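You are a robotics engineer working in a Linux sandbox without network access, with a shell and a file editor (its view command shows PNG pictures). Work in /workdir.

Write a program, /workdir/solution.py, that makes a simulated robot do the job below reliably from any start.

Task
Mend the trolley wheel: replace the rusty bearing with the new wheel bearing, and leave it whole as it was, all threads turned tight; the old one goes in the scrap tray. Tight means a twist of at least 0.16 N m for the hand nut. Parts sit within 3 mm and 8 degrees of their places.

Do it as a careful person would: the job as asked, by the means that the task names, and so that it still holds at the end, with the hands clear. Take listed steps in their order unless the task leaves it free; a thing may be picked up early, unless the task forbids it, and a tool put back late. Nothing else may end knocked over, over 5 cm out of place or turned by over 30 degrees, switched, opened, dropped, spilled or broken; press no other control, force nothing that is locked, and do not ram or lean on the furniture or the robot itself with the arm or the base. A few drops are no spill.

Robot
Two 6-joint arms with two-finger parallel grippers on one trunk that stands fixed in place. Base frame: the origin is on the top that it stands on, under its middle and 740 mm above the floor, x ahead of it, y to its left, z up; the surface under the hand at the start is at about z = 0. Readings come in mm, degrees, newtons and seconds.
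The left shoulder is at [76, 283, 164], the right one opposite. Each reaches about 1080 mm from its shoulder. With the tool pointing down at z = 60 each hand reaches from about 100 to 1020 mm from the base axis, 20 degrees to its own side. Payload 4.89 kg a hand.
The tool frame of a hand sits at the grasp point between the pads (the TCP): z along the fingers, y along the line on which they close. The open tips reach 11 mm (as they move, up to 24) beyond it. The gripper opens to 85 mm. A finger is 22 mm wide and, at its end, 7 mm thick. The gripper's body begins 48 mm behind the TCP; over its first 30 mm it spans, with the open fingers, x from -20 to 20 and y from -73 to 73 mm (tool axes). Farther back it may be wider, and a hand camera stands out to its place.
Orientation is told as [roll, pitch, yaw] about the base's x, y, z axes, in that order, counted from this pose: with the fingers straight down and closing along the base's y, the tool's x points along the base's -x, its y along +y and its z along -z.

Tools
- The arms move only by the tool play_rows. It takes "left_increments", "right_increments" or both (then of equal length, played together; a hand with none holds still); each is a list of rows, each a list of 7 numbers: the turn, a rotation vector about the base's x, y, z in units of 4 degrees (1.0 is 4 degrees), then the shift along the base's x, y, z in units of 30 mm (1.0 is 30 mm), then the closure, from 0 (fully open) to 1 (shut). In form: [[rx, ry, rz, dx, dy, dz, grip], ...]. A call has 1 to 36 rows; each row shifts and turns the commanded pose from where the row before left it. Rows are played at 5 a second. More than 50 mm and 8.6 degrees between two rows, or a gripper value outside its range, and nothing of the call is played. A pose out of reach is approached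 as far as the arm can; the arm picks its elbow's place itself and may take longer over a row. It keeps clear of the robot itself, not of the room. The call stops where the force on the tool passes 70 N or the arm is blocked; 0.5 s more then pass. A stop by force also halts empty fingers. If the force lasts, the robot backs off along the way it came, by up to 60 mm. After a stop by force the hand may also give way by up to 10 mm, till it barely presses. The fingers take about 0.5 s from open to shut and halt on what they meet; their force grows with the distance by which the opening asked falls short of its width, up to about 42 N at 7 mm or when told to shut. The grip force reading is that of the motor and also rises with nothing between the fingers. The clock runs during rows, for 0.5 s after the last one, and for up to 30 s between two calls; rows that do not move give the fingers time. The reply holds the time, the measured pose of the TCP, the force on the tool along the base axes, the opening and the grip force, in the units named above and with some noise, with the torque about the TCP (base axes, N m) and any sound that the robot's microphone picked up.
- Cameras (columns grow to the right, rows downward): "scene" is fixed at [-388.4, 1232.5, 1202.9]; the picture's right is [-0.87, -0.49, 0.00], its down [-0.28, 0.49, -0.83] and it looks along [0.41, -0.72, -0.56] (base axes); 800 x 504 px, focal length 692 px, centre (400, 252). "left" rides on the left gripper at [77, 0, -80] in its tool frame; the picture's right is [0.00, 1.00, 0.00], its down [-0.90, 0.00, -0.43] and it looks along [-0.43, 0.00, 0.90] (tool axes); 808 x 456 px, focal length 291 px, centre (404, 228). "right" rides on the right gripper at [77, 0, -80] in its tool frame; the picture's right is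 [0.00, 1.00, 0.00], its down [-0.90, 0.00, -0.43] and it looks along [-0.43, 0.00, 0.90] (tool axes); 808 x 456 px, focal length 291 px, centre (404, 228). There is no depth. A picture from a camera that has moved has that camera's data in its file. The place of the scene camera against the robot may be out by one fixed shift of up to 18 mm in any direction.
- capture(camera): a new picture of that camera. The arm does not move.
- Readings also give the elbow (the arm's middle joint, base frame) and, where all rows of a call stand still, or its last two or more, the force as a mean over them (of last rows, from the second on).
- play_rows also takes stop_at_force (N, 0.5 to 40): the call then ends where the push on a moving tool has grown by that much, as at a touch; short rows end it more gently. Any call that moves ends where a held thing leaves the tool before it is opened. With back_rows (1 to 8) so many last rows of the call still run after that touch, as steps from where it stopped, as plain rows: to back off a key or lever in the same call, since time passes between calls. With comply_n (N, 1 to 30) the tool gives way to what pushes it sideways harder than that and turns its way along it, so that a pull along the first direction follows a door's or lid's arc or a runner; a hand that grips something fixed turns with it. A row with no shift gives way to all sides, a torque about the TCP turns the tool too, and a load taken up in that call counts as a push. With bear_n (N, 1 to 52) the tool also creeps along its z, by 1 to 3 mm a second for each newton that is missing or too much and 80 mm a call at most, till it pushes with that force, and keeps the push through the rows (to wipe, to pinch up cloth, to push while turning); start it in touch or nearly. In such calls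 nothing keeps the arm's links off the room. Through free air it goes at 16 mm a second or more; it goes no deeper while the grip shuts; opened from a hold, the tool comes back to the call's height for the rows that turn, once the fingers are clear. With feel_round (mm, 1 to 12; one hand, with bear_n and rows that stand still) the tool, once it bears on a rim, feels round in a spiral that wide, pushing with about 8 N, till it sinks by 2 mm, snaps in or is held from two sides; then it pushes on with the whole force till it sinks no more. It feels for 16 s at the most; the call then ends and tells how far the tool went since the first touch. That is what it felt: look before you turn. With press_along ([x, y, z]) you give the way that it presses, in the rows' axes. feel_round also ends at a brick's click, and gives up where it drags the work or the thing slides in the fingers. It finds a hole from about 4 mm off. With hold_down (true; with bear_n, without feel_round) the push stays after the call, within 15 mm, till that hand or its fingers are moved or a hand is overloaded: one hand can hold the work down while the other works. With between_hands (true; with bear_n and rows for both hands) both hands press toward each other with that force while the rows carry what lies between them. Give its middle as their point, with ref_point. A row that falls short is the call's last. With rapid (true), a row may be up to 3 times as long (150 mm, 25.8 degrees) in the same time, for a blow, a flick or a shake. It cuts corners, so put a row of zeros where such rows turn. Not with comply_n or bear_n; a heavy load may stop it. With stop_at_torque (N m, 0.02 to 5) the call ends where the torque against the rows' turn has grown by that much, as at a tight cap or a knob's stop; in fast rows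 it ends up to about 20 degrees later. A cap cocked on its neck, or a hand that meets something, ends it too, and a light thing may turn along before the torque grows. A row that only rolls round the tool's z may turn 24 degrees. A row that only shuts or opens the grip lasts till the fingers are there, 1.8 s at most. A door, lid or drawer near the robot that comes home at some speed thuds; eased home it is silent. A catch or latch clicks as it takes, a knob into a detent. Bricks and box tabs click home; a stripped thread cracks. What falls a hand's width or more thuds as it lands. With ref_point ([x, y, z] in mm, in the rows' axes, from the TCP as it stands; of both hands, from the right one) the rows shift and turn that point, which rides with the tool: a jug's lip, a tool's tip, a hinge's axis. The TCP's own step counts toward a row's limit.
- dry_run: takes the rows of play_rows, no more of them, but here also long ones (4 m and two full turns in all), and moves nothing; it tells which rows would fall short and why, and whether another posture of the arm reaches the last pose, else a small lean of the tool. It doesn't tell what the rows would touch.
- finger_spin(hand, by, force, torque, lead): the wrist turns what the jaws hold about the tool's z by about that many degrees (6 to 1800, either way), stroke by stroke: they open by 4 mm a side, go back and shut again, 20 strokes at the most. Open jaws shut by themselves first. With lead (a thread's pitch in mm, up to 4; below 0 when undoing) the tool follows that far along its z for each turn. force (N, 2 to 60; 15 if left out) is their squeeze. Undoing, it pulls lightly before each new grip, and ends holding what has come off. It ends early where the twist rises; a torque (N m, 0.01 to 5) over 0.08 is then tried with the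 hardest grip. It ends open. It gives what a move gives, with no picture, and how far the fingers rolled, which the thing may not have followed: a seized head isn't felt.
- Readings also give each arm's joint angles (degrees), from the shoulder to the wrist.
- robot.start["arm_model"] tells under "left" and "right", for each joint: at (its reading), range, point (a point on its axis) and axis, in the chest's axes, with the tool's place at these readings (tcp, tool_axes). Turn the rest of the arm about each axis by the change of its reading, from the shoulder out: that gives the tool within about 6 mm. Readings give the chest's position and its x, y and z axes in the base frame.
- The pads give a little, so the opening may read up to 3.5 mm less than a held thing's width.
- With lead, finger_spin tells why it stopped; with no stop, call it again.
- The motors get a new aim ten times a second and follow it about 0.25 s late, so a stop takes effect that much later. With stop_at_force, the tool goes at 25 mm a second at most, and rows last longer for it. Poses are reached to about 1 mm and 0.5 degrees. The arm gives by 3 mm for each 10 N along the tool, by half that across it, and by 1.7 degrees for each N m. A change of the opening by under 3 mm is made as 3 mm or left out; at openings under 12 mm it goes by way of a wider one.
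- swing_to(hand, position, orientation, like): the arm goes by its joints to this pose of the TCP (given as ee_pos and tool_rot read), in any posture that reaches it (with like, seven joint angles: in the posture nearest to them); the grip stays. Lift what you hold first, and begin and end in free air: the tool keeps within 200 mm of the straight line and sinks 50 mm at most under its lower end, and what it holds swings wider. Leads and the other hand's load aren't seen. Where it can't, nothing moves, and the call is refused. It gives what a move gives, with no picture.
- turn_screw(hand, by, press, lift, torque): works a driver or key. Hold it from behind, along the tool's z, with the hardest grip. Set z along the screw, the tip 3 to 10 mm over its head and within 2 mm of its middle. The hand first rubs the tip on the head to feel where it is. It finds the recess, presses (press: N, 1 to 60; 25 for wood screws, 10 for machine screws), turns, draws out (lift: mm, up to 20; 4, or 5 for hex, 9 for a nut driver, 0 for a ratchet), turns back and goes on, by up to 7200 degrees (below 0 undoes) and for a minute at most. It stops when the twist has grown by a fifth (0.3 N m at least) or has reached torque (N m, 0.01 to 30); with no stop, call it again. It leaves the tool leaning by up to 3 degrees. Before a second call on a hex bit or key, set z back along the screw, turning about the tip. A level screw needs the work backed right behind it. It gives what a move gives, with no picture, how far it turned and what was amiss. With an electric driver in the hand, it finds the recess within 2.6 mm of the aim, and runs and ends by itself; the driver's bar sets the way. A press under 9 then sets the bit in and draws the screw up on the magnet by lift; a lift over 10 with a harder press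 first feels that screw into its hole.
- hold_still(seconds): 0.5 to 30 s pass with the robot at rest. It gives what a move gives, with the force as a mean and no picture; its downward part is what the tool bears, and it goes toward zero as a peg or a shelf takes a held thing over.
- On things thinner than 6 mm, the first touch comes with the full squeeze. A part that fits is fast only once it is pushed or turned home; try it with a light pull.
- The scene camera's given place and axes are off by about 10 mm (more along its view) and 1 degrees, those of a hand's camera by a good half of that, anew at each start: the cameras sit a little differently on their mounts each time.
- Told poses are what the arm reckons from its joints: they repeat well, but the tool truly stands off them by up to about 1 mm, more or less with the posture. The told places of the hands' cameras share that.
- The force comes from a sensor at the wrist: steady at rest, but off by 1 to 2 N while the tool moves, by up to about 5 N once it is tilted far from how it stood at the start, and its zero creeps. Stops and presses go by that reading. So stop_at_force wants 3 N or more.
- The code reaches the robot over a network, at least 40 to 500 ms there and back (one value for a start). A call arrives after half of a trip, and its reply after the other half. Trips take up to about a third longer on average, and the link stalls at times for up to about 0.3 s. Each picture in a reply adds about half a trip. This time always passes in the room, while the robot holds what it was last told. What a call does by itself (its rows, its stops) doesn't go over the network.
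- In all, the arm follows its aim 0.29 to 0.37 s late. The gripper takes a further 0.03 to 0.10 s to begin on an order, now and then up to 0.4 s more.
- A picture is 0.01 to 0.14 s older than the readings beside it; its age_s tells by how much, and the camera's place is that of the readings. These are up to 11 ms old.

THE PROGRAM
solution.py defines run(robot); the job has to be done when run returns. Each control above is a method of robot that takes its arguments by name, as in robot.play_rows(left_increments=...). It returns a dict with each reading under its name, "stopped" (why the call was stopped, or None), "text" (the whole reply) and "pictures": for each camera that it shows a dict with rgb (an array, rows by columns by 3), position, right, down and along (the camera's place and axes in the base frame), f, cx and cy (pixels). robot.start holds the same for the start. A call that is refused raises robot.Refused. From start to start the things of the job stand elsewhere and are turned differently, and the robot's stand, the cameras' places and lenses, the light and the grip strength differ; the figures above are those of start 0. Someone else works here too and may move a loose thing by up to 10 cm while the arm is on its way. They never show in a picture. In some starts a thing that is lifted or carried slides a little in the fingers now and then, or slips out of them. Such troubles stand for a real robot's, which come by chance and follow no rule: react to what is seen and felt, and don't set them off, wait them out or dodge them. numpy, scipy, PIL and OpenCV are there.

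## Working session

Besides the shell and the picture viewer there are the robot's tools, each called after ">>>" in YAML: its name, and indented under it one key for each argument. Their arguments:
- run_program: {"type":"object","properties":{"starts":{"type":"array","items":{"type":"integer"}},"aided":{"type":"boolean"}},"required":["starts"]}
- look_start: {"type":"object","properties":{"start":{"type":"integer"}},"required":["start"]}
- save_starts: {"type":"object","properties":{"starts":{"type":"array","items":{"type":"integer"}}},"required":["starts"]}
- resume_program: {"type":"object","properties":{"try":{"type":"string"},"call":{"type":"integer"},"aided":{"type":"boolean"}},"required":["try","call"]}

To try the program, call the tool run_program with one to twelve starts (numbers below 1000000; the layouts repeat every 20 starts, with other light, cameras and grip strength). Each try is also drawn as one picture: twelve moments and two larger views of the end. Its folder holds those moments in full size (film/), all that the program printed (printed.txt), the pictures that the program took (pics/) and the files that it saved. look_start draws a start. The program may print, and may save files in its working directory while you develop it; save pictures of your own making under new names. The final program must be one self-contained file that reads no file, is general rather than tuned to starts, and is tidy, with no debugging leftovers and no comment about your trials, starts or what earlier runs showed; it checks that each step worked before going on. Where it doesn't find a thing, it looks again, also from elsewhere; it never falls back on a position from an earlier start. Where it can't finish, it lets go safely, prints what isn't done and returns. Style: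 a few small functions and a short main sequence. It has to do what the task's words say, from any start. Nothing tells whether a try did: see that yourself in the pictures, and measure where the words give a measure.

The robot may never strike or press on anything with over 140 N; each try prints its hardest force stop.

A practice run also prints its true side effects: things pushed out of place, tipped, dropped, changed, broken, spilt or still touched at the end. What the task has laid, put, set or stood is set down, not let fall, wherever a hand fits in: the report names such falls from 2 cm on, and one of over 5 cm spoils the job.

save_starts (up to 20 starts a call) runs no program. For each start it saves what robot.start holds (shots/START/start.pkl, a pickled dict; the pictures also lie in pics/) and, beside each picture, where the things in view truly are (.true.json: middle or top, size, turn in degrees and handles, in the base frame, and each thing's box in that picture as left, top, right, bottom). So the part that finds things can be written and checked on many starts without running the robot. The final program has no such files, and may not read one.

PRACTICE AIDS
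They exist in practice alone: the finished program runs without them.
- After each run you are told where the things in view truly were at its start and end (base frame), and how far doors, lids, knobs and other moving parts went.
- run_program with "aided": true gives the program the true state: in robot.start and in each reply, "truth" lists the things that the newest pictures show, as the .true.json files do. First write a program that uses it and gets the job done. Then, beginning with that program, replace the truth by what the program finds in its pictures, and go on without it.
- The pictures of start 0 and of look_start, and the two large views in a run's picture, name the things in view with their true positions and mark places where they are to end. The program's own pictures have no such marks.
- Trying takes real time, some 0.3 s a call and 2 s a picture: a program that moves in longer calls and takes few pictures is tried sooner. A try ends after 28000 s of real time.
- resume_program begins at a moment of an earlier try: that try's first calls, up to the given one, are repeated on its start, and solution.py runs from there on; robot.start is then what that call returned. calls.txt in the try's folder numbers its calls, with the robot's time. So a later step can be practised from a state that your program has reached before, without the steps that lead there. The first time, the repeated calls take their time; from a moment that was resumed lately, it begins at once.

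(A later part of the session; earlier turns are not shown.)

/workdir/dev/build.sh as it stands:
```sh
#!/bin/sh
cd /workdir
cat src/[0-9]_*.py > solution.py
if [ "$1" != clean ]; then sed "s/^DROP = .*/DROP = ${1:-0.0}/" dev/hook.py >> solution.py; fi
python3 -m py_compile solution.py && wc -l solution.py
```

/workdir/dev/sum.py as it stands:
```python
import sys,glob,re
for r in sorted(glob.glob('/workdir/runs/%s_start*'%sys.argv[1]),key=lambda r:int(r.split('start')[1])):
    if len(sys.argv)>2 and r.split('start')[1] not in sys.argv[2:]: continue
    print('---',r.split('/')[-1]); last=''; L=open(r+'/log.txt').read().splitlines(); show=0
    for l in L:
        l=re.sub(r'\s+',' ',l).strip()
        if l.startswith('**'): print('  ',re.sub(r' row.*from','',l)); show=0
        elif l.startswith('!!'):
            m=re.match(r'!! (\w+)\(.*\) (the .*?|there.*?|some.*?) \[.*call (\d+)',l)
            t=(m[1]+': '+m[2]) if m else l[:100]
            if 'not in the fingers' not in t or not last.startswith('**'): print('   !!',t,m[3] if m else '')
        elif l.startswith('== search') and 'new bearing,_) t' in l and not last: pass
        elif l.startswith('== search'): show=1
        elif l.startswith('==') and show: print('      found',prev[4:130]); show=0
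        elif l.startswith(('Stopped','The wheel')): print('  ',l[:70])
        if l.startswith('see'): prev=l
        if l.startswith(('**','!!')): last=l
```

```bash
cd /workdir && cat src/3_hand.py
```

```text
# Moving

def steps(route, stride=40):
    """The poses along a route, near enough to one another for rows."""
    poses = []
    for start, end in zip(route, route[1:]):
        count = max(np.linalg.norm((end - start)[:3]) / stride, np.linalg.norm((end - start)[3:]) / 7.5, 1)
        poses.extend(np.linspace(start, end, int(np.ceil(count)) + 1)[1:])
    return poses


class Hand:
    """The right hand and its camera."""

    def __init__(self, robot):
        self.robot = robot
        self.opening = self.wide = 85  # what the fingers are asked for now, and when they were last open
        self.grip = None
        self.told = ''  # the robot's replies since the fingers last shut
        self.mount = np.zeros(6)
        self.note(robot.start)
        self.lens = self.turn.inv().apply(robot.start['pictures']['right']['position'] - self.pose[:3])

    def note(self, reply):
        roll, pitch, yaw = reply['right_tool_rot']
        pan, self.wrist = reply['right_joint angles'][0], reply['right_joint angles'][6]
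        yaw += 360 * round((pan - self.wrist - yaw) / 360)
        self.pose = np.r_[reply['right_ee_pos'], pitch, yaw]
        self.turn = attitude(pitch, yaw, roll)
        self.width = reply['right_gripper_width']
        self.twist = abs(reply['right_torque'][2])
        self.told += reply['text']

    def holds(self):
        return self.grip is not None and self.width > self.opening + 3

    def increments(self, rows):
        return [[*map(float, np.divide(row, [4, 4, 4, 30, 30, 30])), 1 - self.opening / 85] for row in rows]

    def play(self, rows, **options):
        """Play rows of turn (degrees) and shift (mm). True if they were stopped short."""
        for first in range(0, len(rows), 36):
            try:
                reply = self.robot.play_rows(right_increments=self.increments(rows[first:first + 36]), **options)
            except self.robot.Refused as refusal:
                raise Trouble('the robot refused a move') from refusal
            self.note(reply)
            if self.grip and not self.holds():
                raise Trouble(f'the {self.grip.part.name} is not in the fingers')
            if reply['stopped']:
                return True
        return False

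    def rows(self, poses):
        turns = [self.turn] + [attitude(*pose[3:]) for pose in poses]
        shifts = np.diff([self.pose] + list(poses), axis=0)[:, :3]
        return [np.r_[(b * a.inv()).as_rotvec(degrees=True), shift] for a, b, shift in zip(turns, turns[1:], shifts)]

    def can_reach(self, route):
        """Whether the arm can follow the route and has some turn to spare at its end."""
        poses = steps([self.pose, *route])
        rows = self.rows(poses[::len(poses) // 32 + 1] + [poses[-1] + [0, 0, 0, 0, spare] for spare in (-6, 6)])
        try:
            return 'every row is in reach' in self.robot.dry_run(right_increments=self.increments(rows))['text']
        except self.robot.Refused:
            return False

    def feel_to(self, pose, force):
        """Go slowly toward a pose. True if a push of this force ended the move."""
        return self.play(self.rows(steps([self.pose, pose])), stop_at_force=force)

    def move(self, *route):
        stopped = self.play(self.rows(steps([self.pose, *route], 32)) + [np.zeros(6)] * 2)
        if stopped or np.linalg.norm(self.pose - route[-1]) > 6:
            raise Trouble('the hand was stopped on its way')

    def roll(self, degrees, rise=0.0, stride=23.5, **options):
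        count = int(abs(degrees) // stride) + 1
        return self.play([np.array([0, 0, degrees, 0, 0, rise]) / count] * count, **options)

    def open_to(self, width):
        self.opening = self.wide = width
        self.grip = None
        self.play([np.zeros(6)])

    def close(self, grip):
        self.opening = grip.width - 10
        self.play([np.zeros(6)])
        if not -4.5 < self.width - grip.width < 2.5:
            raise Trouble(f'the fingers did not get the {grip.part.name}')
        self.grip, self.told = grip, ''

    def let_go(self):
        self.open_to(self.wide)

    def look(self):
        picture = dict(self.robot.capture(camera='right')['pictures']['right'])
        picture['position'] = self.pose[:3] + self.turn.apply(self.lens)
        screens = [self.turn.apply(finger_points(self.width, side)) + self.pose[:3] for side in (-1, 1)]
        if self.grip:
            screens.append(self.grip.part.points(self.grip.part_at(self.pose)))
        return View(picture, screens, self.mount)


def arm_points(pose, width, shoulder):
    """Points of fingers, gripper, camera and wrist in the base frame, and the radius round each."""
    fingers = np.vstack([finger_points(width, side) for side in (-1, 1)])
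    body = np.vstack([lattice([-30, 0, 30], [-35, 0, 35], [-88, -120, -150]),
                      lattice([45, 65, 85], [-15, 15], [-80, -105]), lattice([-12, 12], [-63, -30, 0, 30, 63], [-62])])
    turn = attitude(*pose[3:])
    along = turn.apply([0, 0, 1])
    wrist = pose[:3] - 242 * along
    out = wrist[:2] - shoulder
    pan = np.arctan2(out[1], out[0]) - np.arcsin(min(1, 133 / np.linalg.norm(out)))
    across = np.array([-np.sin(pan), np.cos(pan), 0])
    inner = wrist - 100 * unit(np.cross(along, across))
    housings = [wrist + 60 * along, wrist, inner, inner - 65 * across, inner - 130 * across]
    return (np.vstack([turn.apply(np.vstack([fingers, body])) + pose[:3], housings]),
            np.repeat([0, 12, 50], [len(fingers), len(body), len(housings)]))


# The bench

def outside(points, place, half_x, half_y):
    """How far points are outside a rectangle at (x, y, yaw), as seen from above."""
    x, y = local(points, place)
    return np.maximum(abs(x) - half_x, abs(y) - half_y)


class Bench:
    """What stands where."""

    def __init__(self, views, axle):
        self.axle = axle
        self.bracket = find_bracket(views, axle)
        self.poses = {part: self.seated(part) for part in STACK}
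        self.room = bare_table(views)
        self.far_edge = CELLS[self.room > 8, 0].max(initial=0) + 8
        self.side_edge = CELLS[self.room > 30, 1].min(initial=0) - 30
        self.tray, tray_fit = find_tray(views, CELLS[self.room == 0][::2])
        self.leaflet, leaflet_fit = find_leaflet(views, axle)
        if leaflet_fit < 0.3:
            self.leaflet[0] = self.far_edge
        if tray_fit < 0.5:
            raise Trouble('the scrap tray is not to be seen')

    def seated(self, part):
        return np.r_[self.axle, part.seat, 0, 0]

    def on_axle(self, pose):
        return apart(pose, self.axle) < 8

    def off_bracket(self, points):
        return np.minimum(outside(points, self.bracket, 42, 62), outside(points, self.bracket, 16, 95))

    def off_tray(self, points):
        return outside(points, self.tray, TRAY_SIZE[0] / 2, TRAY_SIZE[1] / 2)

    def off_leaflet(self, points):
        depth, across = local(points, self.leaflet)
        return np.maximum(abs(depth - LEAFLET_SIZE[0] / 2) - LEAFLET_SIZE[0] / 2, abs(across) - LEAFLET_SIZE[1] / 2)

    def height(self, points, margin, but=None, axle=True):
        """The top of whatever is within margin of each point, leaving out one part and maybe all on the axle."""
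        discs = [(self.axle, 28, 37), (self.axle, 7, AXLE_TOP)] * axle
        for part, pose in self.poses.items():
            if part is not but and (axle or not self.on_axle(pose)):
                middles = tilted(pose).apply(part.section[:, 1:] * [0, 0, 1]) + pose[:3]
                discs += [(middle, radius, middle[2] + radius * abs(np.sin(np.radians(pose[3]))))
                          for middle, radius in zip(middles, part.section[:, 0])]
        slope = ((local(points, self.leaflet)[0] + margin + 5) * LEAFLET_SLOPE).clip(0, LEAFLET_SIZE[2])
        wall = self.off_tray(points) + 3
        return np.max([top * (apart(points, middle) < radius + margin) for middle, radius, top in discs] + [
            BRACKET_TOP * (self.off_bracket(points) < margin),
            np.where(abs(wall) < margin + 3, TRAY_SIZE[2], TRAY_FLOOR * (wall < 0)),
            slope * (self.off_leaflet(points) < margin + 10),
            700 * (points[:, 0] + margin > self.far_edge)], 0)

    def possible(self, part, spots):
        """The poses in which the part could be at these spots: on table, tray, bracket, wheel or axle."""
        free = (self.off_leaflet(spots) > 0) & (spots[:, 0] < self.far_edge) & (apart(spots, self.axle) > 25)
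        for other, pose in self.poses.items():
            if other is not part and not self.on_axle(pose):
                free &= apart(spots, pose) > other.radius
        floors = np.c_[spots, np.select([outside(spots, self.bracket, 42, 62) < 0, self.off_tray(spots) < 0],
                                        [BRACKET_TOP, TRAY_FLOOR])]
        poses = [resting(part, floors[free & (apart(spots, self.axle) > 36)], part.rests)]
        if part is not WHEEL and WHEEL in self.poses and self.on_axle(self.poses[WHEEL]):
            floors[:, 2] = RIM_TOP
            flat = [pitch for pitch in part.rests if pitch % 180 == 0]
            poses.append(resting(part, floors[free & (apart(spots, self.axle) < WHEEL.radius)], flat))
        if self.on_axle(spots).any():
            poses.append(self.seated(part) + np.arange(0, AXLE_TOP + part.height / 2 - part.seat, 2)[:, None] * UP)
        return np.vstack(poses)

    def note(self, part, pose):
        """Take down where a part was seen; on the axle its place is known better than it is seen."""
        if self.on_axle(pose):
            pose = self.seated(part) + (pose[2] - part.seat) * (pose[2] > part.seat + 5) * UP
        self.poses[part] = pose

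    def room_for(self, part):
        """For each of the cells, how much room the part would have round it there."""
        room = [self.room, apart(CELLS, self.axle) - 90, self.off_tray(CELLS), self.off_leaflet(CELLS) - 40,
                CELLS[:, 1] - self.side_edge - (0 if part is WHEEL else 40)]
        room += [apart(CELLS, pose) - other.radius - (25 if other.grip.pitch or part.grip.pitch else 0)
                 for other, pose in self.poses.items() if other is not part]
        return np.min(room, 0) - part.radius
```

```bash
cd /workdir && cat src/4_job.py
```

```text
# Handling

class Job:
    """The hand at the bench."""

    def __init__(self, robot):
        self.hand = Hand(robot)
        self.bench = None
        self.shoulders = np.array([robot.start['arm_model'][side]['point'][0][:2] for side in ('right', 'left')])

    def headroom(self, pose, width, margin, floor=0, **ignored):
        """How far the hand, and any load that isn't ignored, are above whatever is within margin of them."""
        points, radii = arm_points(pose, width, self.shoulders[0])
        if self.hand.grip and not ignored:
            points = np.vstack([points, self.hand.grip.part.points(self.hand.grip.part_at(pose))])
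            radii = np.pad(radii, (0, len(points) - len(radii)))
        ground = self.bench.height(points, radii + margin, **ignored) if self.bench else LEAFLET_SIZE[2]
        return (points[:, 2] - radii - np.maximum(ground, floor)).min()

    def hand_poses(self, grip, place, yaws=YAWS):
        """The poses in which the open hand is clear when it has the part in this place, the best first."""
        ranked = []
        for yaw in yaws:
            pose = grip.hand_at(np.r_[place[:4], yaw])
            floor = place[2] - grip.part.depth(place[3])
            pose[2] = max(pose[2], floor + 1.5 + finger_reach(grip.width, pose[3]))
            clear = sum(self.headroom(pose, grip.width + SPARE, margin, but=grip.part,
                                      axle=not self.bench.on_axle(place)) > 0 for margin in (2, 10, 22))
            if clear and apart(pose[:3] - attitude(*pose[3:]).apply([0, 0, 242]), self.shoulders[0]) > 250:
                ranked.append((abs(yaw - 90 * (pose[3] < 0)) - 100 * clear, pose))
        return [pose for _, pose in sorted(ranked, key=lambda entry: entry[0])]

    def route(self, goal, beyond):
        """The legs up, across and down to the goal, if the hand can get there and beyond. Loads are carried low."""
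        hand, start, middle = self.hand, self.hand.pose, np.r_[self.shoulders[0] + [300, 300], 0]
        for via in ([], [np.r_[middle, start[3:]], np.r_[middle, goal[3:]]]):
            flat = np.array(steps([pose * (1 - UP) for pose in (start, start, *via, goal)], 30))
            height = maximum_filter1d([15 - self.headroom(pose, hand.width, 25, WHEEL.height) for pose in flat], 3)
            height = np.minimum(np.maximum.accumulate(height), np.maximum.accumulate(height[::-1])[::-1])
            if np.linalg.norm(flat - flat[0], axis=1).max() < 8:
                height[:] = max(start[2], goal[2])
            height = np.maximum(height, 0 if hand.grip else np.linspace(start[2], goal[2], len(flat)))
            across = flat + height[:, None] * UP
            if hand.can_reach([*across, goal, beyond]):
                return across[:1], across[1:], [goal]
        return None

    def go(self, goals, above=0):
        """Bring the hand so far above the first of the goals that it can reach. Gives that goal, or None."""
        for goal in goals:
            route = self.route(goal + above * UP, goal)
            if route:
                for leg in route:
                    if np.linalg.norm(leg[-1] - self.hand.pose) > 1.5:
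                        self.hand.move(*leg)
                return goal
        return None

    def views_from(self, choices):
        """A picture from each list of poses in which the hand can reach one."""
        return [self.hand.look() for poses in choices if self.go(poses) is not None]

    def survey(self, yaw=0):
        """Pictures of the whole table from high up."""
        stands = (380, -280, 0), (350, -280, 25), (300, 0, 25), (380, 120, 0)
        return self.views_from([np.array([x, y, 420, pitch, yaw])] for x, y, pitch in stands)

    def look_at(self, point, distance, yaws=(-45, 45, 135)):
        """Pictures of a point from several sides."""
        def poses(yaw):
            for pitch, extra, turn in lattice([0, -25, 25, 45], [0, 50, 100], [0, 30]):
                pose = np.r_[point[:3] - attitude(pitch, yaw + turn).apply([0, 0, distance + extra]), pitch, yaw + turn]
                if self.headroom(pose, self.hand.width, 15) > 10:
                    yield pose
        return self.views_from(map(poses, yaws))

    def map_bench(self, yaw):
        """Find the axle, set the camera right by looking at the wheel from several sides, and map the table."""
        views = self.survey(yaw)
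        axle, fit = find_axle(views)
        if fit < 0.35:
            raise Trouble('the wheel is not to be seen')
        self.bench = Bench(views, axle)
        close = self.views_from([np.r_[axle, 0, 0, 0] + offset] for offset in (
            (0, 0, 270, 0, 0), (0, 0, 200, 0, 0), (0, -90, 210, 0, 0), (0, -30, 210, LEAN, 75),
            (0, 0, 200, 0, 160), (0, 0, 270, 0, 160)))
        axle, misfit = calibrate(close, self.hand.mount, axle)
        if misfit > 1 or len(close) < 4:
            raise Trouble('the wheel does not look as it should')
        self.bench = Bench(views + close, axle)
        self.search(NEW_BEARING, views + close)

    def search(self, part, views):
        """Go through what looks like the part from afar till a closer look bears it out."""
        bench, found, best = self.bench, None, FAINT
        bench.poses.pop(part, None)
        poses = bench.possible(part, CELLS[(bare_table(views) < 10) | (apart(CELLS, bench.axle) < WHEEL.radius)])
        for witnesses in (2, 2, 1, 1, 1, 1):
            guess, _ = sighting(views, part, poses, witnesses)
            pose, fit = sighting(self.look_at(guess, 100), part, bench.possible(part, around(guess, 30, 3)), 2)
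            if fit > best:
                found, best = pose, fit
            if best > SEEN:
                break
            poses = poses[np.linalg.norm((poses - guess)[:, :3], axis=1) > 25]
        if found is None:
            raise Trouble(f'the {part.name} is not to be found')
        bench.note(part, found)

    def spot_tray(self):
        for survey in (False, True):
            views = self.survey() if survey else self.look_at(np.r_[self.bench.tray[:2], 0], 200, [0])
            if views:
                tray, fit = find_tray(views, around(self.bench.tray, 140, 8))
                if fit > 0.5:
                    self.bench.tray = tray
                    return
        raise Trouble('the scrap tray is not to be seen')

    def ways_to_grip(self, part):
        """(grip, part's pose, hand's poses): first as it goes on the axle, then those that can right it best."""
        place = self.bench.poses[part]
        if part.lean(place[3]) == 0:
            yield part.grip, place, self.hand_poses(part.grip, place)
        if part is not WHEEL and not self.bench.on_axle(place):
            ways = [(part.loose_grip(side[3], pitch), side) for pitch in PITCHES
                    for side in [place, place * [1, 1, 1, -1, 1] + [0, 0, 0, 0, 180]][:2 if place[3] % 180 else 1]]
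            for grip, side in sorted(ways, key=lambda way: part.lean(way[0].righting()[0] - way[0].pitch) // 15):
                yaws = side[4] % 360 + np.array([-360, 0]) if place[3] % 180 else YAWS
                yield grip, side, self.hand_poses(grip, side, yaws)

    def approach(self, part):
        """Bring the open hand over the part. Gives the grip, and the part's pose as that grip has it."""
        for grip, place, poses in self.ways_to_grip(part):
            pose = self.go(poses, HOVER)
            if pose is not None:
                self.hand.open_to(grip.width + SPARE)
                return grip, np.r_[place[:4], pose[4]]
        raise Trouble(f'the {part.name} is out of reach')

    def stays(self, part, reach):
        """Look whether the part is still as it was last seen, and take down any change."""
        before = self.bench.poses[part]
        pose, fit = sighting([self.hand.look()], part, self.bench.possible(part, around(before, reach, 3)))
        self.bench.note(part, pose)
        same = np.linalg.norm((self.bench.poses[part] - before)[:4]) < 5
        if fit < (FAINT if same else SEEN):
            raise Trouble(f'the {part.name} is not where it was seen')
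        return same

    def between_fingers(self, part):
        pose, fit = sighting([self.hand.look()], part, self.bench.poses[part][None])
        return fit > FAINT and apart(pose, self.bench.poses[part]) < 5

    def pick_up(self, part):
        """Grip the part where it is by now, and lift it. True if it is held just as it goes on the axle."""
        hand, bench = self.hand, self.bench
        for attempt in range(6):
            grip, place = self.approach(part)
            if not self.stays(part, 9 if bench.on_axle(place) else 120):
                continue
            pose = grip.hand_at(np.r_[bench.poses[part][:3], place[3:]])
            if hand.feel_to(pose, 4) and hand.pose[2] > pose[2] + 2.5:
                raise Trouble(f'something is in the way of the fingers at the {part.name}')
            if bench.on_axle(place) or attempt > 2 or self.between_fingers(part):
                hand.close(grip)
                del bench.poses[part]
                self.lift()
                return grip is part.grip and place[2] < part.height / 2 + TRAY_FLOOR + 1
            hand.move(hand.pose + HOVER * UP)
        raise Trouble(f'the {part.name} does not stay put')

    def lift(self):
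        """Raise the load gently; off the axle, if it is on it."""
        hand, part, rise = self.hand, self.hand.grip.part, 15
        place = hand.grip.part_at(hand.pose)
        if self.bench.on_axle(place):
            if part is NUT and place[2] < NUT.seat + THREAD_LENGTH + 5:
                self.unscrew()
            rise = max(AXLE_TOP + 15 + part.height / 2 - hand.grip.part_at(hand.pose)[2], 2)
        if hand.feel_to(hand.pose + rise * UP, 20 if part is CAP else 14):
            hand.let_go()
            raise Trouble(f'the {part.name} is stuck')

    def set_down(self, spots, floor, pitches):
        """Lower the load on the first of the spots that will do, let go, and see how it comes to rest."""
        hand, grip = self.hand, self.hand.grip
        for spot in spots:
            places = [np.r_[spot, floor + grip.part.depth(pitch - grip.pitch), pitch - grip.pitch] for pitch in pitches]
            pose = self.go((pose for place in places for pose in self.hand_poses(grip, place)[:5]), HOVER)
            if pose is not None:
                hand.feel_to(pose - 12 * UP, 3)
                if hand.pose[2] < pose[2] + 10:
                    hand.let_go()
                    hand.move(hand.pose + HOVER * UP)
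                    self.bench.poses[grip.part] = grip.part_at(pose)
                    self.stays(grip.part, 120)
                    return
        raise Trouble(f'there is no room for the {grip.part.name}')

    def spots_for(self, part):
        """Spots in easy reach on the bare table, the roomiest and nearest first. The wheel's spot is kept free."""
        bench, (right, left) = self.bench, apart(CELLS, self.shoulders[:, None])
        room = np.min([bench.room_for(part), right - 280, 800 - right, left - 270, apart(CELLS, [0, 0]) - 130], 0)
        if part is not WHEEL and bench.on_axle(bench.poses[WHEEL]):
            for spot in islice(self.spots_for(WHEEL), 1):
                room = np.minimum(room, apart(CELLS, spot) - WHEEL.radius - part.radius)
        score = np.minimum(room, 50) - 0.04 * apart(CELLS, bench.axle) - 0.1 * local(CELLS, bench.leaflet)[0].clip(0)
        score[room < 10] = -np.inf
        while np.isfinite(score.max()):
            spot = CELLS[score.argmax()]
            score[apart(CELLS, spot) < 25] = -np.inf
            if self.hand_poses(part.grip, np.r_[spot, part.height / 2, 0]):
                yield spot

    def park(self):
        """Stand the load on a free spot of the table, as near to its right way up as this grip allows."""
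        self.set_down(self.spots_for(self.hand.grip.part), 0, self.hand.grip.righting()[:1])

    def regrip_nut(self, rise, wrist):
        """Open, turn the wrist joint back to this angle and grip the nut again, so high above its seat."""
        self.hand.open_to(NUT.grip.width + 12)
        self.hand.roll(self.hand.wrist - wrist)
        self.hand.move(NUT.grip.hand_at(np.r_[self.bench.axle, NUT.seat + rise, 0, self.hand.pose[4]]))
        self.hand.close(NUT.grip)

    def unscrew(self):
        """Turn the nut, stroke by stroke, till a light pull lifts it."""
        start, lead = NUT.grip.part_at(self.hand.pose)[2] - NUT.seat, THREAD_PITCH * 2 * STROKE / 360
        for stroke in range(14):
            self.regrip_nut(min(start + stroke * lead, THREAD_LENGTH), STROKE)
            self.hand.roll(2 * STROKE, lead)
            if not self.hand.feel_to(self.hand.pose + 7 * UP, 4):
                return
        self.hand.let_go()
        raise Trouble('the hand nut does not come off')

    def tighten(self):
        """Run the nut down till the twist rises, then turn on in small steps till it is tight."""
        hand, left, small_steps = self.hand, THREAD_LENGTH, 0
        while hand.twist < TIGHT:
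            if left < -10:
                raise Trouble('the hand nut does not get tight')
            if hand.wrist > STROKE - 10:
                self.regrip_nut(max(left, 0), -STROKE)
            before, small_steps = hand.wrist, small_steps - 1
            if small_steps > 0:
                hand.roll(-2.5)
            elif hand.roll(before - STROKE, THREAD_PITCH * (before - STROKE) / 360, 10, stop_at_torque=0.08):
                small_steps, hand.twist = 20, 0
            left -= THREAD_PITCH * (hand.wrist - before) / 360
        if left > 3:
            raise Trouble('the hand nut binds before it is down')

    def put_on(self):
        """Lower the load down the axle to its seat, fasten it, let go and see that it sits."""
        hand, bench, part = self.hand, self.bench, self.hand.grip.part
        pose = self.go(self.hand_poses(part.grip, bench.seated(part)), AXLE_TOP + 15 + part.height / 2 - part.seat)
        if pose is None:
            raise Trouble('the axle is out of reach')
        home = pose[2] + THREAD_LENGTH * (part is NUT)
        for attempt in range(4):
            if attempt:
                hand.play([np.zeros(6)] * 5, bear_n=8, feel_round=4, press_along=[0, 0, -1])
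            hand.feel_to(np.r_[hand.pose[:2], home - 9, pose[3:]], 16 if part is CAP else 6)
            if hand.pose[2] < home + 7 and (part is not CAP or 'snap' in hand.told):
                break
        else:
            raise Trouble(f'the {part.name} does not go home on the axle')
        if part is NUT:
            self.tighten()
        hand.let_go()
        hand.move(hand.pose + HOVER * UP)
        bench.poses[part] = bench.seated(part)
        if not self.stays(part, 9):
            raise Trouble(f'the {part.name} does not sit in its place')

    def free_hand(self):
        """Put away what the hand still holds, or else open it and draw it back."""
        if self.hand.holds():
            self.lift()
            self.park()
            return True
        self.hand.let_go()
        self.hand.feel_to(self.hand.pose + HOVER * UP, 10)
        return False

    def recover(self, part, attempt):
        """After a mishap, get the hand free and find out where the part is."""
        spot = np.r_[self.hand.pose[:2], 0]
        if not self.free_hand():
            views = self.look_at(spot, 260, [0]) + self.look_at(self.bench.seated(WHEEL), 200, [0, 120])
            views += self.survey(30 * (attempt % 3 - 1))
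            self.spot_tray()
            self.search(part, views)


# The steps

def take_off(job, part):
    job.pick_up(part)
    job.park()


def scrap(job, part):
    job.pick_up(part)
    job.spot_tray()
    job.set_down([job.bench.tray[:2]], TRAY_FLOOR, job.hand.grip.righting())
    job.spot_tray()
    if job.bench.off_tray(job.bench.poses[part]) > -10:
        raise Trouble(f'the {part.name} is not in the scrap tray')


def refit(job, part):
    for _ in range(5):
        if job.pick_up(part):
            return job.put_on()
        job.park()
    raise Trouble(f'the {part.name} cannot be gripped the right way up')


def persist(job, step, part, attempts=6):
    for attempt in range(attempts):
        try:
            if attempt:
                job.recover(part, attempt)
            return step(job, part)
        except Trouble:
            if attempt == attempts - 1:
                raise


def get_ready(robot, job):
    """Move the left arm out of the way and map the bench, from other sides if need be."""
    shift = (np.array([330, 480, 620]) - robot.start['left_ee_pos']) / 30 / 14
    robot.play_rows(left_increments=[[0, 0, 0, *map(float, shift), 0]] * 14)
    for yaw in (0, 40):
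        with suppress(Trouble):
            return job.map_bench(yaw)
    return job.map_bench(-40)


def withdraw(job):
    """Leave nothing in the fingers and take the hand well clear."""
    hand = job.hand
    with suppress(Trouble):
        job.free_hand()
    with suppress(Trouble):
        if hand.holds():
            hand.feel_to(hand.pose * (1 - UP), 3)
        hand.let_go()
        hand.feel_to(hand.pose + max(300 - hand.pose[2], 2) * UP, 10)


def run(robot):
    job = Job(robot)
    to_do = [(take_off, part) for part in STACK[:0:-1]] + [(scrap, OLD_BEARING)]
    to_do += [(refit, part) for part in [NEW_BEARING] + STACK[1:]]
    try:
        get_ready(robot, job)
        while to_do:
            persist(job, *to_do[0])
            to_do.pop(0)
        print('The wheel is mended and the rusty bearing is in the scrap tray.')
    except Trouble as trouble:
        print(f'Stopped, as {trouble}. Not done:',
              ', '.join(f'{step.__name__.replace("_", " ")} the {part.name}' for step, part in to_do))
    withdraw(job)
```

```bash
cd /workdir && python3 dev/sum.py 024; cat dev/hook.py; dev/build.sh clean
```

```text
--- 024_start21
   !! feel_to: the thread guard is not in the fingers 136
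      found 171 thread guard [ 352.4 -260.2 5.5 0. 14.2] fit 0.70 v3 0.4s | thread guard err [ 0.4 0.8 -0.5] tilt 0
   ** DROP thread guard [ 351.7 -260.1 36.6 0. -0.2]
      found 218 thread guard [ 351.8 -259.6 5.5 0. -10.1] fit 0.70 v3 0.4s | thread guard err [ 0.8 0.4 -0.5] tilt 0
   ** DROP wheel [353.4 82. 240.8 0.1 0.2]
      found 292 wheel [211.6 87.4 27. 0. 21. ] fit 0.57 v3 0.7s | spoked wheel err [-0.4 0.4 0. ] tilt 0
   ** DROP spacer [267. 182.3 53. -32.9 89.6]
      found 415 spacer [286.3 213.6 11. 90. 46.7] fit 0.60 v3 0.3s | spacer tube err [0.3 0.6 0. ] tilt 90
   ** DROP spacer [ 514.5 -326.4 107.3 -33.1 89.9]
      found 489 spacer [ 441.6 -127.2 11. 90. 40. ] fit 0.60 v3 0.3s
   ** DROP spacer [ 436.9 -130.6 98.6 -19.8 40.1]
      found 547 spacer [ 404.1 -209.2 11. 90. 141.9] fit 0.60 v3 0.4s
   The wheel is mended and the rusty bearing is in the scrap tray.
--- 024_start22
   ** DROP hand nut [204.7 32. 197. 0.1 222.1]
      found 145 hand nut [ 204.4 -102.5 7.5 0. -2.2] fit 0.67 v3 0.3s | hand nut err [ 0.4 -0.5 -0.5] tilt 180
   !! pick_up: something is in the way of the fingers at the hand nut 150
      found 186 hand nut [ 204.6 -102.7 7.5 0. -32.8] fit 0.67 v3 0.3s | hand nut err [ 0.6 -0.7 -0.5] tilt 180
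   !! pick_up: something is in the way of the fingers at the hand nut 191
      found 228 hand nut [ 203.9 -101.5 7.5 0. -29. ] fit 0.65 v3 0.3s | hand nut err [-0.1 0.5 -0.5] tilt 180
   ** DROP hand nut [ 140.7 -108. 40.5 0. 15. ]
      found 523 hand nut [ 141. -108.3 7.5 0. -7.6] fit 0.63 v3 0.3s | hand nut err [ 1. 0.7 -0.5] tilt 180
   !! close: the fingers did not get the hand nut 540
      found 576 hand nut [205.2 30.7 135.5 0. 10.8] fit 0.53 v3 0.3s | hand nut err [ 1.2 -1.3 1.5] tilt 180
   !! close: the fingers did not get the hand nut 613
      found 650 hand nut [204.1 30.7 135.5 0. -7.1] fit 0.53 v3 0.4s | hand nut err [ 0.1 -1.3 1.5] tilt 180
   ** DROP hand nut [ 142.6 -108.3 94. -0.1 15.2]
      found 719 hand nut [143. -50.2 7.5 0. 28.4] fit 0.75 v3 0.4s | hand nut err [ 1. 0.8 -0.5] tilt 180
   !! close: the fingers did not get the hand nut 737
      found 773 hand nut [203.9 32.4 135.5 0. -9.9] fit 0.54 v3 0.4s | hand nut err [-0.1 -0.6 1.5] tilt 180
   ** DROP hand nut [203.7 31.9 197.6 -0.1 222. ]
   Stopped, as the hand nut is not in the fingers. Not done: refit the ha
--- 024_start24
   !! move: the hub cap is not in the fingers 50
      found 87 hub cap [174.5 -68.1 10.2 180. -6.7] fit 0.63 v3 0.3s | hub cap err [-0.5 -0.1 0.2] tilt 180
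   ** DROP hub cap [175.2 -64.6 95.5 -0.1 75. ]
      found 138 hub cap [ 239.2 -164.7 10.2 180. -6.5] fit 0.63 v3 0.3s | hub cap err [-0.8 0.3 0.2] tilt 180
   ** DROP rusty bearing [ 154.5 -151.8 113.7 0.1 0. ]
      found 349 rusty bearing [ 159.8 -150.9 13.5 0. 8.4] fit 0.68 v3 0.6s | rusty bearing err [-0.2 0.1 -0.5] tilt 0
   !! feel_to: the wheel is not in the fingers 426
      found 467 wheel [203. 82.8 72. 0. 1.7] fit 0.44 v3 0.7s | spoked wheel err [-0. -0.2 0. ] tilt 0
   !! feel_to: the wheel is not in the fingers 490
      found 525 wheel [ 371.5 -311.4 27. 0. 1.1] fit 0.59 v3 0.7s | spoked wheel err [0.5 0.6 0. ] tilt 0
   !! put_on: the hub cap does not go home on the axle 665
   !! put_on: the hub cap does not go home on the axle 693
   !! put_on: the hub cap does not go home on the axle 721
   ** DROP hub cap [208. 83.2 198.1 0.1 -0.1]
      found 762 hub cap [ 287.6 -130.5 10.2 0. 7.4] fit 0.75 v3 0.4s | hub cap err [-0.4 0.5 0.2] tilt 0
   ** DROP hub cap [ 287.9 -130.8 96.7 -0.2 -0.1]
      found 811 hub cap [239.8 -23.3 10.2 0. 4.9] fit 0.72 v3 0.4s | hub cap err [-1.2 0.7 0.2] tilt 0
   The wheel is mended and the rusty bearing is in the scrap tray.
--- 024_start25
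   ** DROP wheel [303. 81.9 240.1 -0.1 0. ]
      found 210 wheel [ 339.7 -225.7 27. 0. 11.7] fit 0.53 v3 0.8s | spoked wheel err [-0.3 0.3 0. ] tilt 0
   ** DROP new bearing [ 189.5 -184.4 50.4 -33.2 135.1]
      found 319 new bearing [ 184.7 -179.6 9.5 0. -1.3] fit 0.65 v3 0.6s | wheel bearing err [-0.3 0.4 -0.5] tilt 0
   ** DROP spacer [167.8 5.4 53.8 -32.8 89.9]
      found 382 spacer [167.5 15.3 16. 0. 7.1] fit 0.72 v3 0.3s | spacer tube err [-0.5 0.3 0. ] tilt 0
   ** DROP axle collar [323.1 -71.6 40.8 0.2 -30. ]
      found 493 axle collar [323.5 -71. 4.5 0. 31.4] fit 0.64 v3 0.3s | axle collar err [-0.5 -0. -0.5] tilt 0
   ** DROP hand nut [143.8 108.2 94.6 -0.3 0.1]
      found 566 hand nut [59.3 29.6 7.5 0. 1.2] fit 0.48 v3 0.2s | hand nut err [ 0.3 -0.4 -0.5] tilt 180
   !! pick_up: the hand nut is not where it was seen 685
      found 730 hand nut [59.1 29.1 7.5 0. 2.2] fit 0.48 v3 0.2s | hand nut err [ 0.1 -0.9 -0.5] tilt 180
   !! pick_up: the hand nut is not where it was seen 849
      found 895 hand nut [ 58.5 29.5 7.5 0. -12.7] fit 0.49 v3 0.3s | hand nut err [-0.5 -0.5 -0.5] tilt 180
   !! pick_up: the hand nut is not where it was seen 1014
      found 1059 hand nut [59.4 29.5 7.5 0. 1.6] fit 0.48 v3 0.3s | hand nut err [ 0.4 -0.5 -0.5] tilt 180
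   !! pick_up: the hand nut is not where it was seen 1178
      found 1224 hand nut [ 58.9 29.5 7.5 0. -26.5] fit 0.50 v3 0.3s | hand nut err [-0.1 -0.5 -0.5] tilt 180
   !! pick_up: the hand nut is not where it was seen 1343
   Stopped, as the hand nut is not where it was seen. Not done: refit the
--- 024_start26
   ** DROP axle collar [288.3 208.4 95.2 0.4 0. ]
      found 348 axle collar [269.3 202.2 4.5 0. 11.7] fit 0.72 v3 0.3s | axle collar err [-0.7 0.2 -0.5] tilt 0
   The wheel is mended and the rusty bearing is in the scrap tray.
--- 024_start27
   ** DROP hub cap [ 147.8 -100.5 96.6 -0.1 -0.3]
      found 97 hub cap [156.9 -49.3 10.2 0. -0.3] fit 0.74 v3 0.3s | hub cap err [-0.1 -0.3 0.2] tilt 0
   ** DROP thread guard [253.6 81.6 193.4 0.3 -0.1]
      found 229 thread guard [197.9 -9.3 5.5 180. -19.3] fit 0.69 v3 0.4s | thread guard err [-0.1 -0.3 -3.5] tilt 7
   !! pick_up: the thread guard does not stay put 254
      found 290 thread guard [197.4 -9.2 5.5 180. 13.7] fit 0.70 v3 0.4s | thread guard err [-0.6 -0.2 -3.5] tilt 7
   !! pick_up: the thread guard does not stay put 314
      found 349 thread guard [197.4 -9. 5.5 180. 9.9] fit 0.69 v3 0.4s | thread guard err [-0.6 -0. -3.5] tilt 7
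   !! pick_up: the thread guard does not stay put 373
      found 410 thread guard [197.3 -9.1 5.5 180. -7.6] fit 0.69 v3 0.4s | thread guard err [-0.7 -0.1 -3.5] tilt 7
   !! pick_up: the thread guard does not stay put 434
      found 471 thread guard [197.5 -9.4 5.5 180. -5.6] fit 0.70 v3 0.5s | thread guard err [-0.5 -0.4 -3.5] tilt 7
   !! pick_up: the thread guard does not stay put 495
   Stopped, as the thread guard does not stay put. Not done: take off the
--- 024_start28
   ** DROP new bearing [430.1 -56.8 50.9 -32.9 60.3]
      found 252 new bearing [430.1 -54.6 9.5 0. 7. ] fit 0.61 v3 0.6s | wheel bearing err [ 0.1 -0.6 -0.5] tilt 0
   ** DROP new bearing [426.1 -60.9 50.5 -33.1 60.2]
      found 299 new bearing [427.2 -53.5 9.5 0. 0.8] fit 0.61 v3 0.6s | wheel bearing err [ 0.2 -0.5 -0.5] tilt 0
   ** DROP axle collar [395.6 239.9 41.8 -0.2 0.4]
      found 428 axle collar [395.6 239.8 4.5 0. 3.2] fit 0.69 v3 0.3s | axle collar err [-0.4 -0.2 -0.5] tilt 0
   ** DROP hand nut [223.6 -12.2 40.1 0.3 0.3]
      found 490 hand nut [225.1 -8.2 7.5 0. 6.3] fit 0.75 v3 0.3s | hand nut err [ 0.1 -0.2 -0.5] tilt 0
   ** DROP hub cap [305.3 -64.4 95.7 -0.3 15. ]
      found 597 hub cap [309.4 -25.7 10.2 0. 5.6] fit 0.71 v3 0.3s | hub cap err [-0.6 0.3 0.2] tilt 0
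   The wheel is mended and the rusty bearing is in the scrap tray.
--- 024_start29
   ** DROP wheel [353.3 81.3 240.1 0. -0.4]
      found 199 wheel [203.2 98.9 27. 0. -1.9] fit 0.61 v3 0.7s | spoked wheel err [-0.8 -0.1 0. ] tilt 0
   !! approach: the wheel is out of reach 263
      found 343 wheel [201.9 196. 27. 0. 4.8] fit 0.62 v3 0.6s | spoked wheel err [-0.1 0. 0. ] tilt 0
   !! approach: the wheel is out of reach 397
      found 494 wheel [201.8 196.5 27. 0. -19.1] fit 0.63 v3 0.6s | spoked wheel err [-0.2 0.5 0. ] tilt 0
   !! approach: the wheel is out of reach 548
      found 641 wheel [201.8 196.2 27. 0. -10.4] fit 0.63 v3 0.7s | spoked wheel err [-0.2 0.2 0. ] tilt 0
   !! approach: the wheel is out of reach 695
      found 789 wheel [201.9 196.2 27. 0. 7.7] fit 0.61 v3 0.7s | spoked wheel err [-0.1 0.2 0. ] tilt 0
   !! approach: the wheel is out of reach 843
   Stopped, as the wheel is out of reach. Not done: take off the wheel, t
--- 024_start30
   ** DROP upper bearing [253.9 81.8 207.3 0. -0.4]
   !! search: the upper bearing is not to be found 853
      found 853 upper bearing [0. 0. 0. 0. 0.] fit 0.00 v0 0.0s | axle collar err [-120. -120. -5.] tilt 0
      found 1458 upper bearing [0. 0. 0. 0. 0.] fit 0.00 v0 0.0s | axle collar err [-120. -120. -5.] tilt 0
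   !! approach: the upper bearing is out of reach 1474
   !! search: the upper bearing is not to be found 2146
      found 2146 upper bearing [ 516.3 -522.3 18.5 80. 271. ] fit 0.16 v3 0.7s | thread guard err [ 60.3 -82.3 12.5] tilt 0
   !! search: the upper bearing is not to be found 2726
      found 2726 upper bearing [0. 0. 0. 0. 0.] fit 0.00 v0 0.0s | axle collar err [-120. -120. -5.] tilt 0
   !! spot_tray: the scrap tray is not to be seen 2871
   Stopped, as the scrap tray is not to be seen. Not done: take off the u
--- 024_start33
   ** DROP hand nut [254.1 81.7 197.6 0.1 220.5]
      found 162 hand nut [285.2 240.5 7.5 0. -26.6] fit 0.79 v3 0.3s | hand nut err [ 0.2 -0.5 -0.5] tilt 0
   ** DROP axle collar [253.8 81.8 198.4 0. 0.2]
      found 486 axle collar [177.3 104. 4.5 0. -19. ] fit 0.67 v3 0.3s | axle collar err [ 0.3 0. -0.5] tilt 180
   ** DROP wheel [253.8 81.7 239.8 0.1 0. ]
      found 599 wheel [ 321.8 -169.1 27. 0. 17.9] fit 0.60 v3 0.8s | spoked wheel err [-0.2 -0.1 0. ] tilt 0
   ** DROP axle collar [119.2 120.2 94.7 -0.1 0.1]
      found 836 axle collar [287.8 62.7 30.5 0. -42.6] fit 0.26 v3 0.3s | thread guard err [ 33.8 -19.3 -1.5] tilt 180
   !! approach: the axle collar is out of reach 836
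      found 930 axle collar [219.9 91.4 91.5 0. -8.6] fit 0.27 v3 0.3s | axle collar err [-0.1 0.4 5.5] tilt 29
   !! approach: the axle collar is out of reach 930
      found 1025 axle collar [ 505.3 -199. 4.5 0. -0.1] fit 0.20 v3 0.3s | rusty bearing err [227.3 87. -9.5] tilt 0
   !! approach: the axle collar is out of reach 1025
      found 1106 axle collar [221.4 90.7 91.5 0. 9.2] fit 0.34 v3 0.3s | axle collar err [ 1.4 -0.3 5.5] tilt 29
   !! pick_up: the axle collar is not where it was seen 1118
      found 1202 axle collar [0. 0. 0. 0. 0.] fit 0.00 v0 0.0s | axle collar err [-220. -91. -86.] tilt 29
   !! pick_up: the axle collar is not where it was seen 1226
   Stopped, as the axle collar is not where it was seen. Not done: refit 


# ---- development hook
import pickle as _pk, time as _time
np.set_printoptions(precision=1, suppress=True, linewidth=200)
_S = {'n': 0, 't': 0, 'drops': 0}
_print = print
_logf = open('log.txt', 'w')
DROP = 0.0
def print(*a):
    _print(*a, file=_logf); _logf.flush()
    if str(a[0]).startswith(('Stopped', 'The wheel', 'end t')): _print(*[str(x)[:110] for x in a])
def _txt(x):
    return x.name if isinstance(x, Part) else 'grip%.0f' % x.pitch if isinstance(x, Grip) else str(x) if isinstance(x, (int, float, np.ndarray)) and np.size(x) < 6 else '_'
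def _wrap(cls, name, after=None, big=False):
    f = getattr(cls, name)
    def g(self, *a, **k):
        hand = self if isinstance(self, Hand) else self.hand
        tag = name + '(' + ','.join(map(_txt, a[-3:])) + ')'
        if big: print('==', tag, 't', _S['t'], 'call', _S['n']); _S['tag'] = tag
        try: r = f(self, *a, **k)
        except Trouble as e:
            if not hasattr(e, 'told'): e.told = 1; print('  !!', tag, e, hand.pose, hand.width, 'call', _S['n'])
            raise
        if after: print('  ', tag, '->', after(self, hand, a, r))
        return r
    setattr(cls, name, g)
class _Rob:
    def __init__(s, r): s.r = r; s.start = r.start; s.Refused = r.Refused; s.dice = np.random.default_rng(int(r.start['pictures']['right']['rgb'].sum()) % 100000)
    def __getattr__(s, n):
        def call(**k):
            _S['n'] += 1; hand = _S.get('hand'); rows = k.get('right_increments')
            if n == 'play_rows' and hand and hand.grip and len(k) == 1 and len(rows) > 3 and hand.pose[2] > 30 and not (hand.grip.part is NUT and abs(rows[0][2]) > 0.5 and abs(rows[0][3]) + abs(rows[0][4]) < 0.01) and s.dice.random() < DROP * (0.5 if _S['t'] - _S.get('last drop', -99) < 150 else 1):
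                i = int(s.dice.integers(0, len(rows) - 1)); _S['drops'] += 1; _S['last drop'] = _S['t']
                print('  ** DROP', hand.grip.part.name, 'row', i, 'of', len(rows), 'from', hand.pose)
                s.r.play_rows(right_increments=rows[:i] + [r[:6] + [1 - (hand.width + 4) / 85] for r in rows[i:i + 4]]); _S['n'] += 1
                k = {'right_increments': [[0] * 6 + [rows[0][6]]]}
            r = getattr(s.r, n)(**k); _S['last'] = r
            if 'time' in r: _S['t'] = r['time']; _S['read'] = r
            if n != 'dry_run':
                for l in r['text'].splitlines():
                    if not l.startswith(('time', 'left_', 'right_', 'chest', 'right joints allow', 'left joints allow', 'head pan')) and 'as much as was asked' not in l and n != 'capture': print('      >>', _S['n'], l[:200])
            elif 'every row' not in r['text']: print('      dry:', r['text'][:120].replace('\n', ' '))
            return r
        return call
_look = Hand.look
def _l(self):
    v = _look(self); t = _S['last'].get('truth'); _S['truth'] = t
    screens = [self.turn.apply(finger_points(self.width, side)) + self.pose[:3] for side in (-1, 1)]
    if self.grip: screens.append(self.grip.part.points(self.grip.part_at(self.pose)))
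    _pk.dump({'pic': v.picture, 'fingers': screens, 'mount': v.mount.copy(), 'truth': t, 'pose': self.pose, 'width': self.width, 'tag': _S.get('tag'), 'n': _S['n']}, open('v%04d.pkl' % _S['n'], 'wb'))
    return v
Hand.look = _l
_sighting = sighting
def sighting(views, part, poses, witnesses=1):
    t0 = _time.process_time(); pose, fit = _sighting(views, part, poses, witnesses); note = ''
    c = [o for o in _S.get('truth') or [] if 'tilt' in o]
    if c:
        o = min(c, key=lambda o: np.linalg.norm(o['centre'] - pose[:3])); note = '| %s err %s tilt %s' % (o['name'], pose[:3] - o['centre'], o['tilt'])
    print('   see', _S['n'], part.name, pose, 'fit %.2f' % fit, 'v%d' % len(views), '%.1fs' % (_time.process_time() - t0), note)
    return pose, fit
def _gb(job, hand, a, r):
    b = job.bench; _S['hand'] = hand
    _pk.dump(b.__dict__ | {'poses': None}, open('bench.pkl', 'wb'))
    return b.axle, 'mount', hand.mount, 'bracket', b.bracket, 'tray', b.tray, 'leaf', b.leaflet, 'edge', b.far_edge
_st = lambda j, h, a, r: '%s %s w %s F %s' % (r, h.pose, h.width, _S['read']['right_ft_force'])
for _n in ('pick_up', 'put_on', 'set_down', 'search', 'recover'): _wrap(Job, _n, big=True)
_wrap(Job, 'map_bench', _gb); _wrap(Job, 'spot_tray', lambda j, h, a, r: j.bench.tray); _wrap(Job, 'approach', lambda j, h, a, r: (_txt(r[0]), r[0] is a[0].grip, h.pose))
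_wrap(Hand, 'feel_to', _st); _wrap(Hand, 'close', _st); _wrap(Hand, 'move')
_wrap(Job, 'tighten', lambda j, h, a, r: 'z %.1f T %.2f' % (h.pose[2], h.twist))
_run = run
def run(robot):
    _run(_Rob(robot)); print('end t', _S['t'], 'calls', _S['n'], 'test drops', _S['drops'], 'cpu %.0f' % _time.process_time())
1035 solution.py
```

>>> run_program:
  starts: [100,101,102,103]

```text
start 100: the program ran to its end; ended at 874 s after 383 calls; force stops 0; side effects: none; picture: runs/025_start100/film.png
truly, at the start (base frame, mm): wheel bearing middle [109.0, 22.0, 10.0], turned 177.0 degrees; thread guard middle [254.0, 82.0, 113.0], turned -90.0 degrees; spoked wheel middle [254.0, 82.0, 72.0], turned -90.0 degrees; hand nut middle [254.0, 82.0, 135.0], turned -90.0 degrees; hub cap middle [254.0, 82.0, 156.0], turned -90.0 degrees; scrap tray top [282.0, -180.0, 4.0], turned 27.0 degrees; light switch rocker middle [636.0, 600.0, 453.0], turned to 7.0 degrees (shut -7.0, open 7.0); leaflet middle [497.0, 33.0, 133.0], turned -87.0 degrees
truly, at the end (base frame, mm): thread guard middle [254.0, 82.0, 113.0], turned -89.0 degrees; spoked wheel middle [254.0, 82.0, 72.0], turned -89.0 degrees; hand nut middle [254.0, 82.0, 135.0], turned -154.0 degrees; hub cap middle [254.0, 82.0, 156.0], turned -90.0 degrees; rusty bearing middle [281.0, -180.0, 14.0], turned -75.0 degrees; scrap tray top [282.0, -180.0, 4.0], turned 27.0 degrees; leaflet middle [497.0, 33.0, 133.0], turned -87.0 degrees; light switch rocker middle [636.0, 600.0, 453.0], turned to 7.0 degrees (shut -7.0, open 7.0); scrap tray middle [282.0, -180.0, 15.0], turned 27.0 degrees
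truly, parts that move: light switch rocker turns from -7 (shut) to 7 (open) degrees: 7 at the start, 7 to 7 on the way, 7 at the end
The wheel is mended and the rusty bearing is in the scrap tray.

start 101: the program ran to its end; ended at 960 s after 525 calls; force stops 0; side effects: none; picture: runs/025_start101/film.png
truly, at the start (base frame, mm): wheel bearing middle [391.0, -48.0, 10.0], turned 136.0 degrees; wheel bearing middle [354.0, 82.0, 98.0], turned -90.0 degrees; thread guard middle [354.0, 82.0, 32.0], turned -90.0 degrees; thread guard middle [354.0, 82.0, 113.0], turned -90.0 degrees; spoked wheel middle [354.0, 82.0, 72.0], turned -90.0 degrees; axle collar middle [354.0, 82.0, 123.0], turned -90.0 degrees; hand nut middle [354.0, 82.0, 135.0], turned -90.0 degrees; hub cap middle [354.0, 82.0, 156.0], turned -90.0 degrees; rusty bearing middle [354.0, 82.0, 47.0], turned -90.0 degrees; scrap tray top [260.0, -101.0, 4.0], turned 37.0 degrees; leaflet middle [567.0, 0.0, 133.0], turned -83.0 degrees; light switch rocker middle [735.0, 600.0, 453.0], turned to 7.0 degrees (shut -7.0, open 7.0)
truly, at the end (base frame, mm): wheel bearing middle [354.0, 83.0, 47.0], turned 121.0 degrees; wheel bearing middle [354.0, 82.0, 98.0], turned -91.0 degrees; thread guard middle [354.0, 82.0, 32.0], turned -90.0 degrees; thread guard middle [354.0, 82.0, 113.0], turned -91.0 degrees; spoked wheel middle [354.0, 82.0, 72.0], turned -91.0 degrees; axle collar middle [354.0, 82.0, 123.0], turned -91.0 degrees; hand nut middle [354.0, 82.0, 135.0], turned -126.0 degrees; hub cap middle [354.0, 82.0, 156.0], turned -107.0 degrees; rusty bearing middle [261.0, -101.0, 14.0], turned -60.0 degrees; scrap tray top [260.0, -102.0, 4.0], turned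 37.0 degrees; leaflet middle [567.0, 0.0, 133.0], turned -83.0 degrees; scrap tray middle [260.0, -102.0, 15.0], turned 37.0 degrees
truly, parts that move: light switch rocker turns from -7 (shut) to 7 (open) degrees: 7 at the start, 7 to 7 on the way, 7 at the end
The wheel is mended and the rusty bearing is in the scrap tray.

start 102: the program ran to its end; ended at 892 s after 420 calls; force stops 0; side effects: none; picture: runs/025_start102/film.png
truly, at the start (base frame, mm): thread guard middle [204.0, 32.0, 113.0], turned -90.0 degrees; spoked wheel middle [204.0, 32.0, 72.0], turned -90.0 degrees; axle collar middle [204.0, 32.0, 123.0], turned -90.0 degrees; hand nut middle [204.0, 32.0, 135.0], turned -90.0 degrees; hub cap middle [204.0, 32.0, 156.0], turned -90.0 degrees; leaflet middle [459.0, 125.0, 133.0], turned -93.0 degrees
truly, at the end (base frame, mm): thread guard middle [204.0, 32.0, 113.0], turned -90.0 degrees; spoked wheel middle [204.0, 33.0, 72.0], turned -90.0 degrees; hand nut middle [204.0, 32.0, 135.0], turned -147.0 degrees; hub cap middle [204.0, 32.0, 156.0], turned -90.0 degrees; rusty bearing middle [163.0, -269.0, 14.0], turned -15.0 degrees; scrap tray top [162.0, -270.0, 4.0], turned 132.0 degrees; leaflet middle [459.0, 125.0, 133.0], turned -93.0 degrees; scrap tray middle [162.0, -270.0, 15.0], turned 132.0 degrees
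The wheel is mended and the rusty bearing is in the scrap tray.

start 103: the program ran to its end; ended at 896 s after 387 calls; force stops 0; side effects: none; picture: runs/025_start103/film.png
truly, at the start (base frame, mm): wheel bearing middle [254.0, 82.0, 98.0], turned -90.0 degrees; thread guard middle [254.0, 82.0, 32.0], turned -90.0 degrees; thread guard middle [254.0, 82.0, 113.0], turned -90.0 degrees; spoked wheel middle [254.0, 82.0, 72.0], turned -90.0 degrees; axle collar middle [254.0, 82.0, 123.0], turned -90.0 degrees; hand nut middle [254.0, 82.0, 135.0], turned -90.0 degrees; hub cap middle [254.0, 82.0, 156.0], turned -90.0 degrees; scrap tray top [279.0, -91.0, 4.0], turned -142.0 degrees; light switch rocker middle [636.0, 600.0, 453.0], turned to 7.0 degrees (shut -7.0, open 7.0); leaflet middle [520.0, 115.0, 133.0], turned -90.0 degrees
truly, at the end (base frame, mm): wheel bearing middle [254.0, 82.0, 98.0], turned -90.0 degrees; thread guard middle [253.0, 82.0, 32.0], turned -90.0 degrees; thread guard middle [254.0, 82.0, 113.0], turned -91.0 degrees; spoked wheel middle [254.0, 82.0, 72.0], turned -90.0 degrees; axle collar middle [254.0, 82.0, 123.0], turned -77.0 degrees; hand nut middle [254.0, 82.0, 135.0], turned -155.0 degrees; hub cap middle [254.0, 82.0, 156.0], turned -100.0 degrees; rusty bearing middle [278.0, -91.0, 14.0], turned -60.0 degrees; scrap tray top [279.0, -91.0, 4.0], turned -142.0 degrees; leaflet middle [520.0, 115.0, 133.0], turned -90.0 degrees; scrap tray middle [279.0, -91.0, 15.0], turned -142.0 degrees; light switch rocker middle [636.0, 600.0, 453.0], turned to 7.0 degrees (shut -7.0, open 7.0)
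truly, parts that move: light switch rocker turns from -7 (shut) to 7 (open) degrees: 7 at the start, 7 to 7 on the way, 7 at the end
The wheel is mended and the rusty bearing is in the scrap tray.
```

```bash
cd /workdir && cp solution.py dev/clean_v2.py && grep -n "" runs/024_start22/log.txt | sed -n '/put_on() t .* call 52/,+75p' | cut -c1-210
```

```text
(no output)
```

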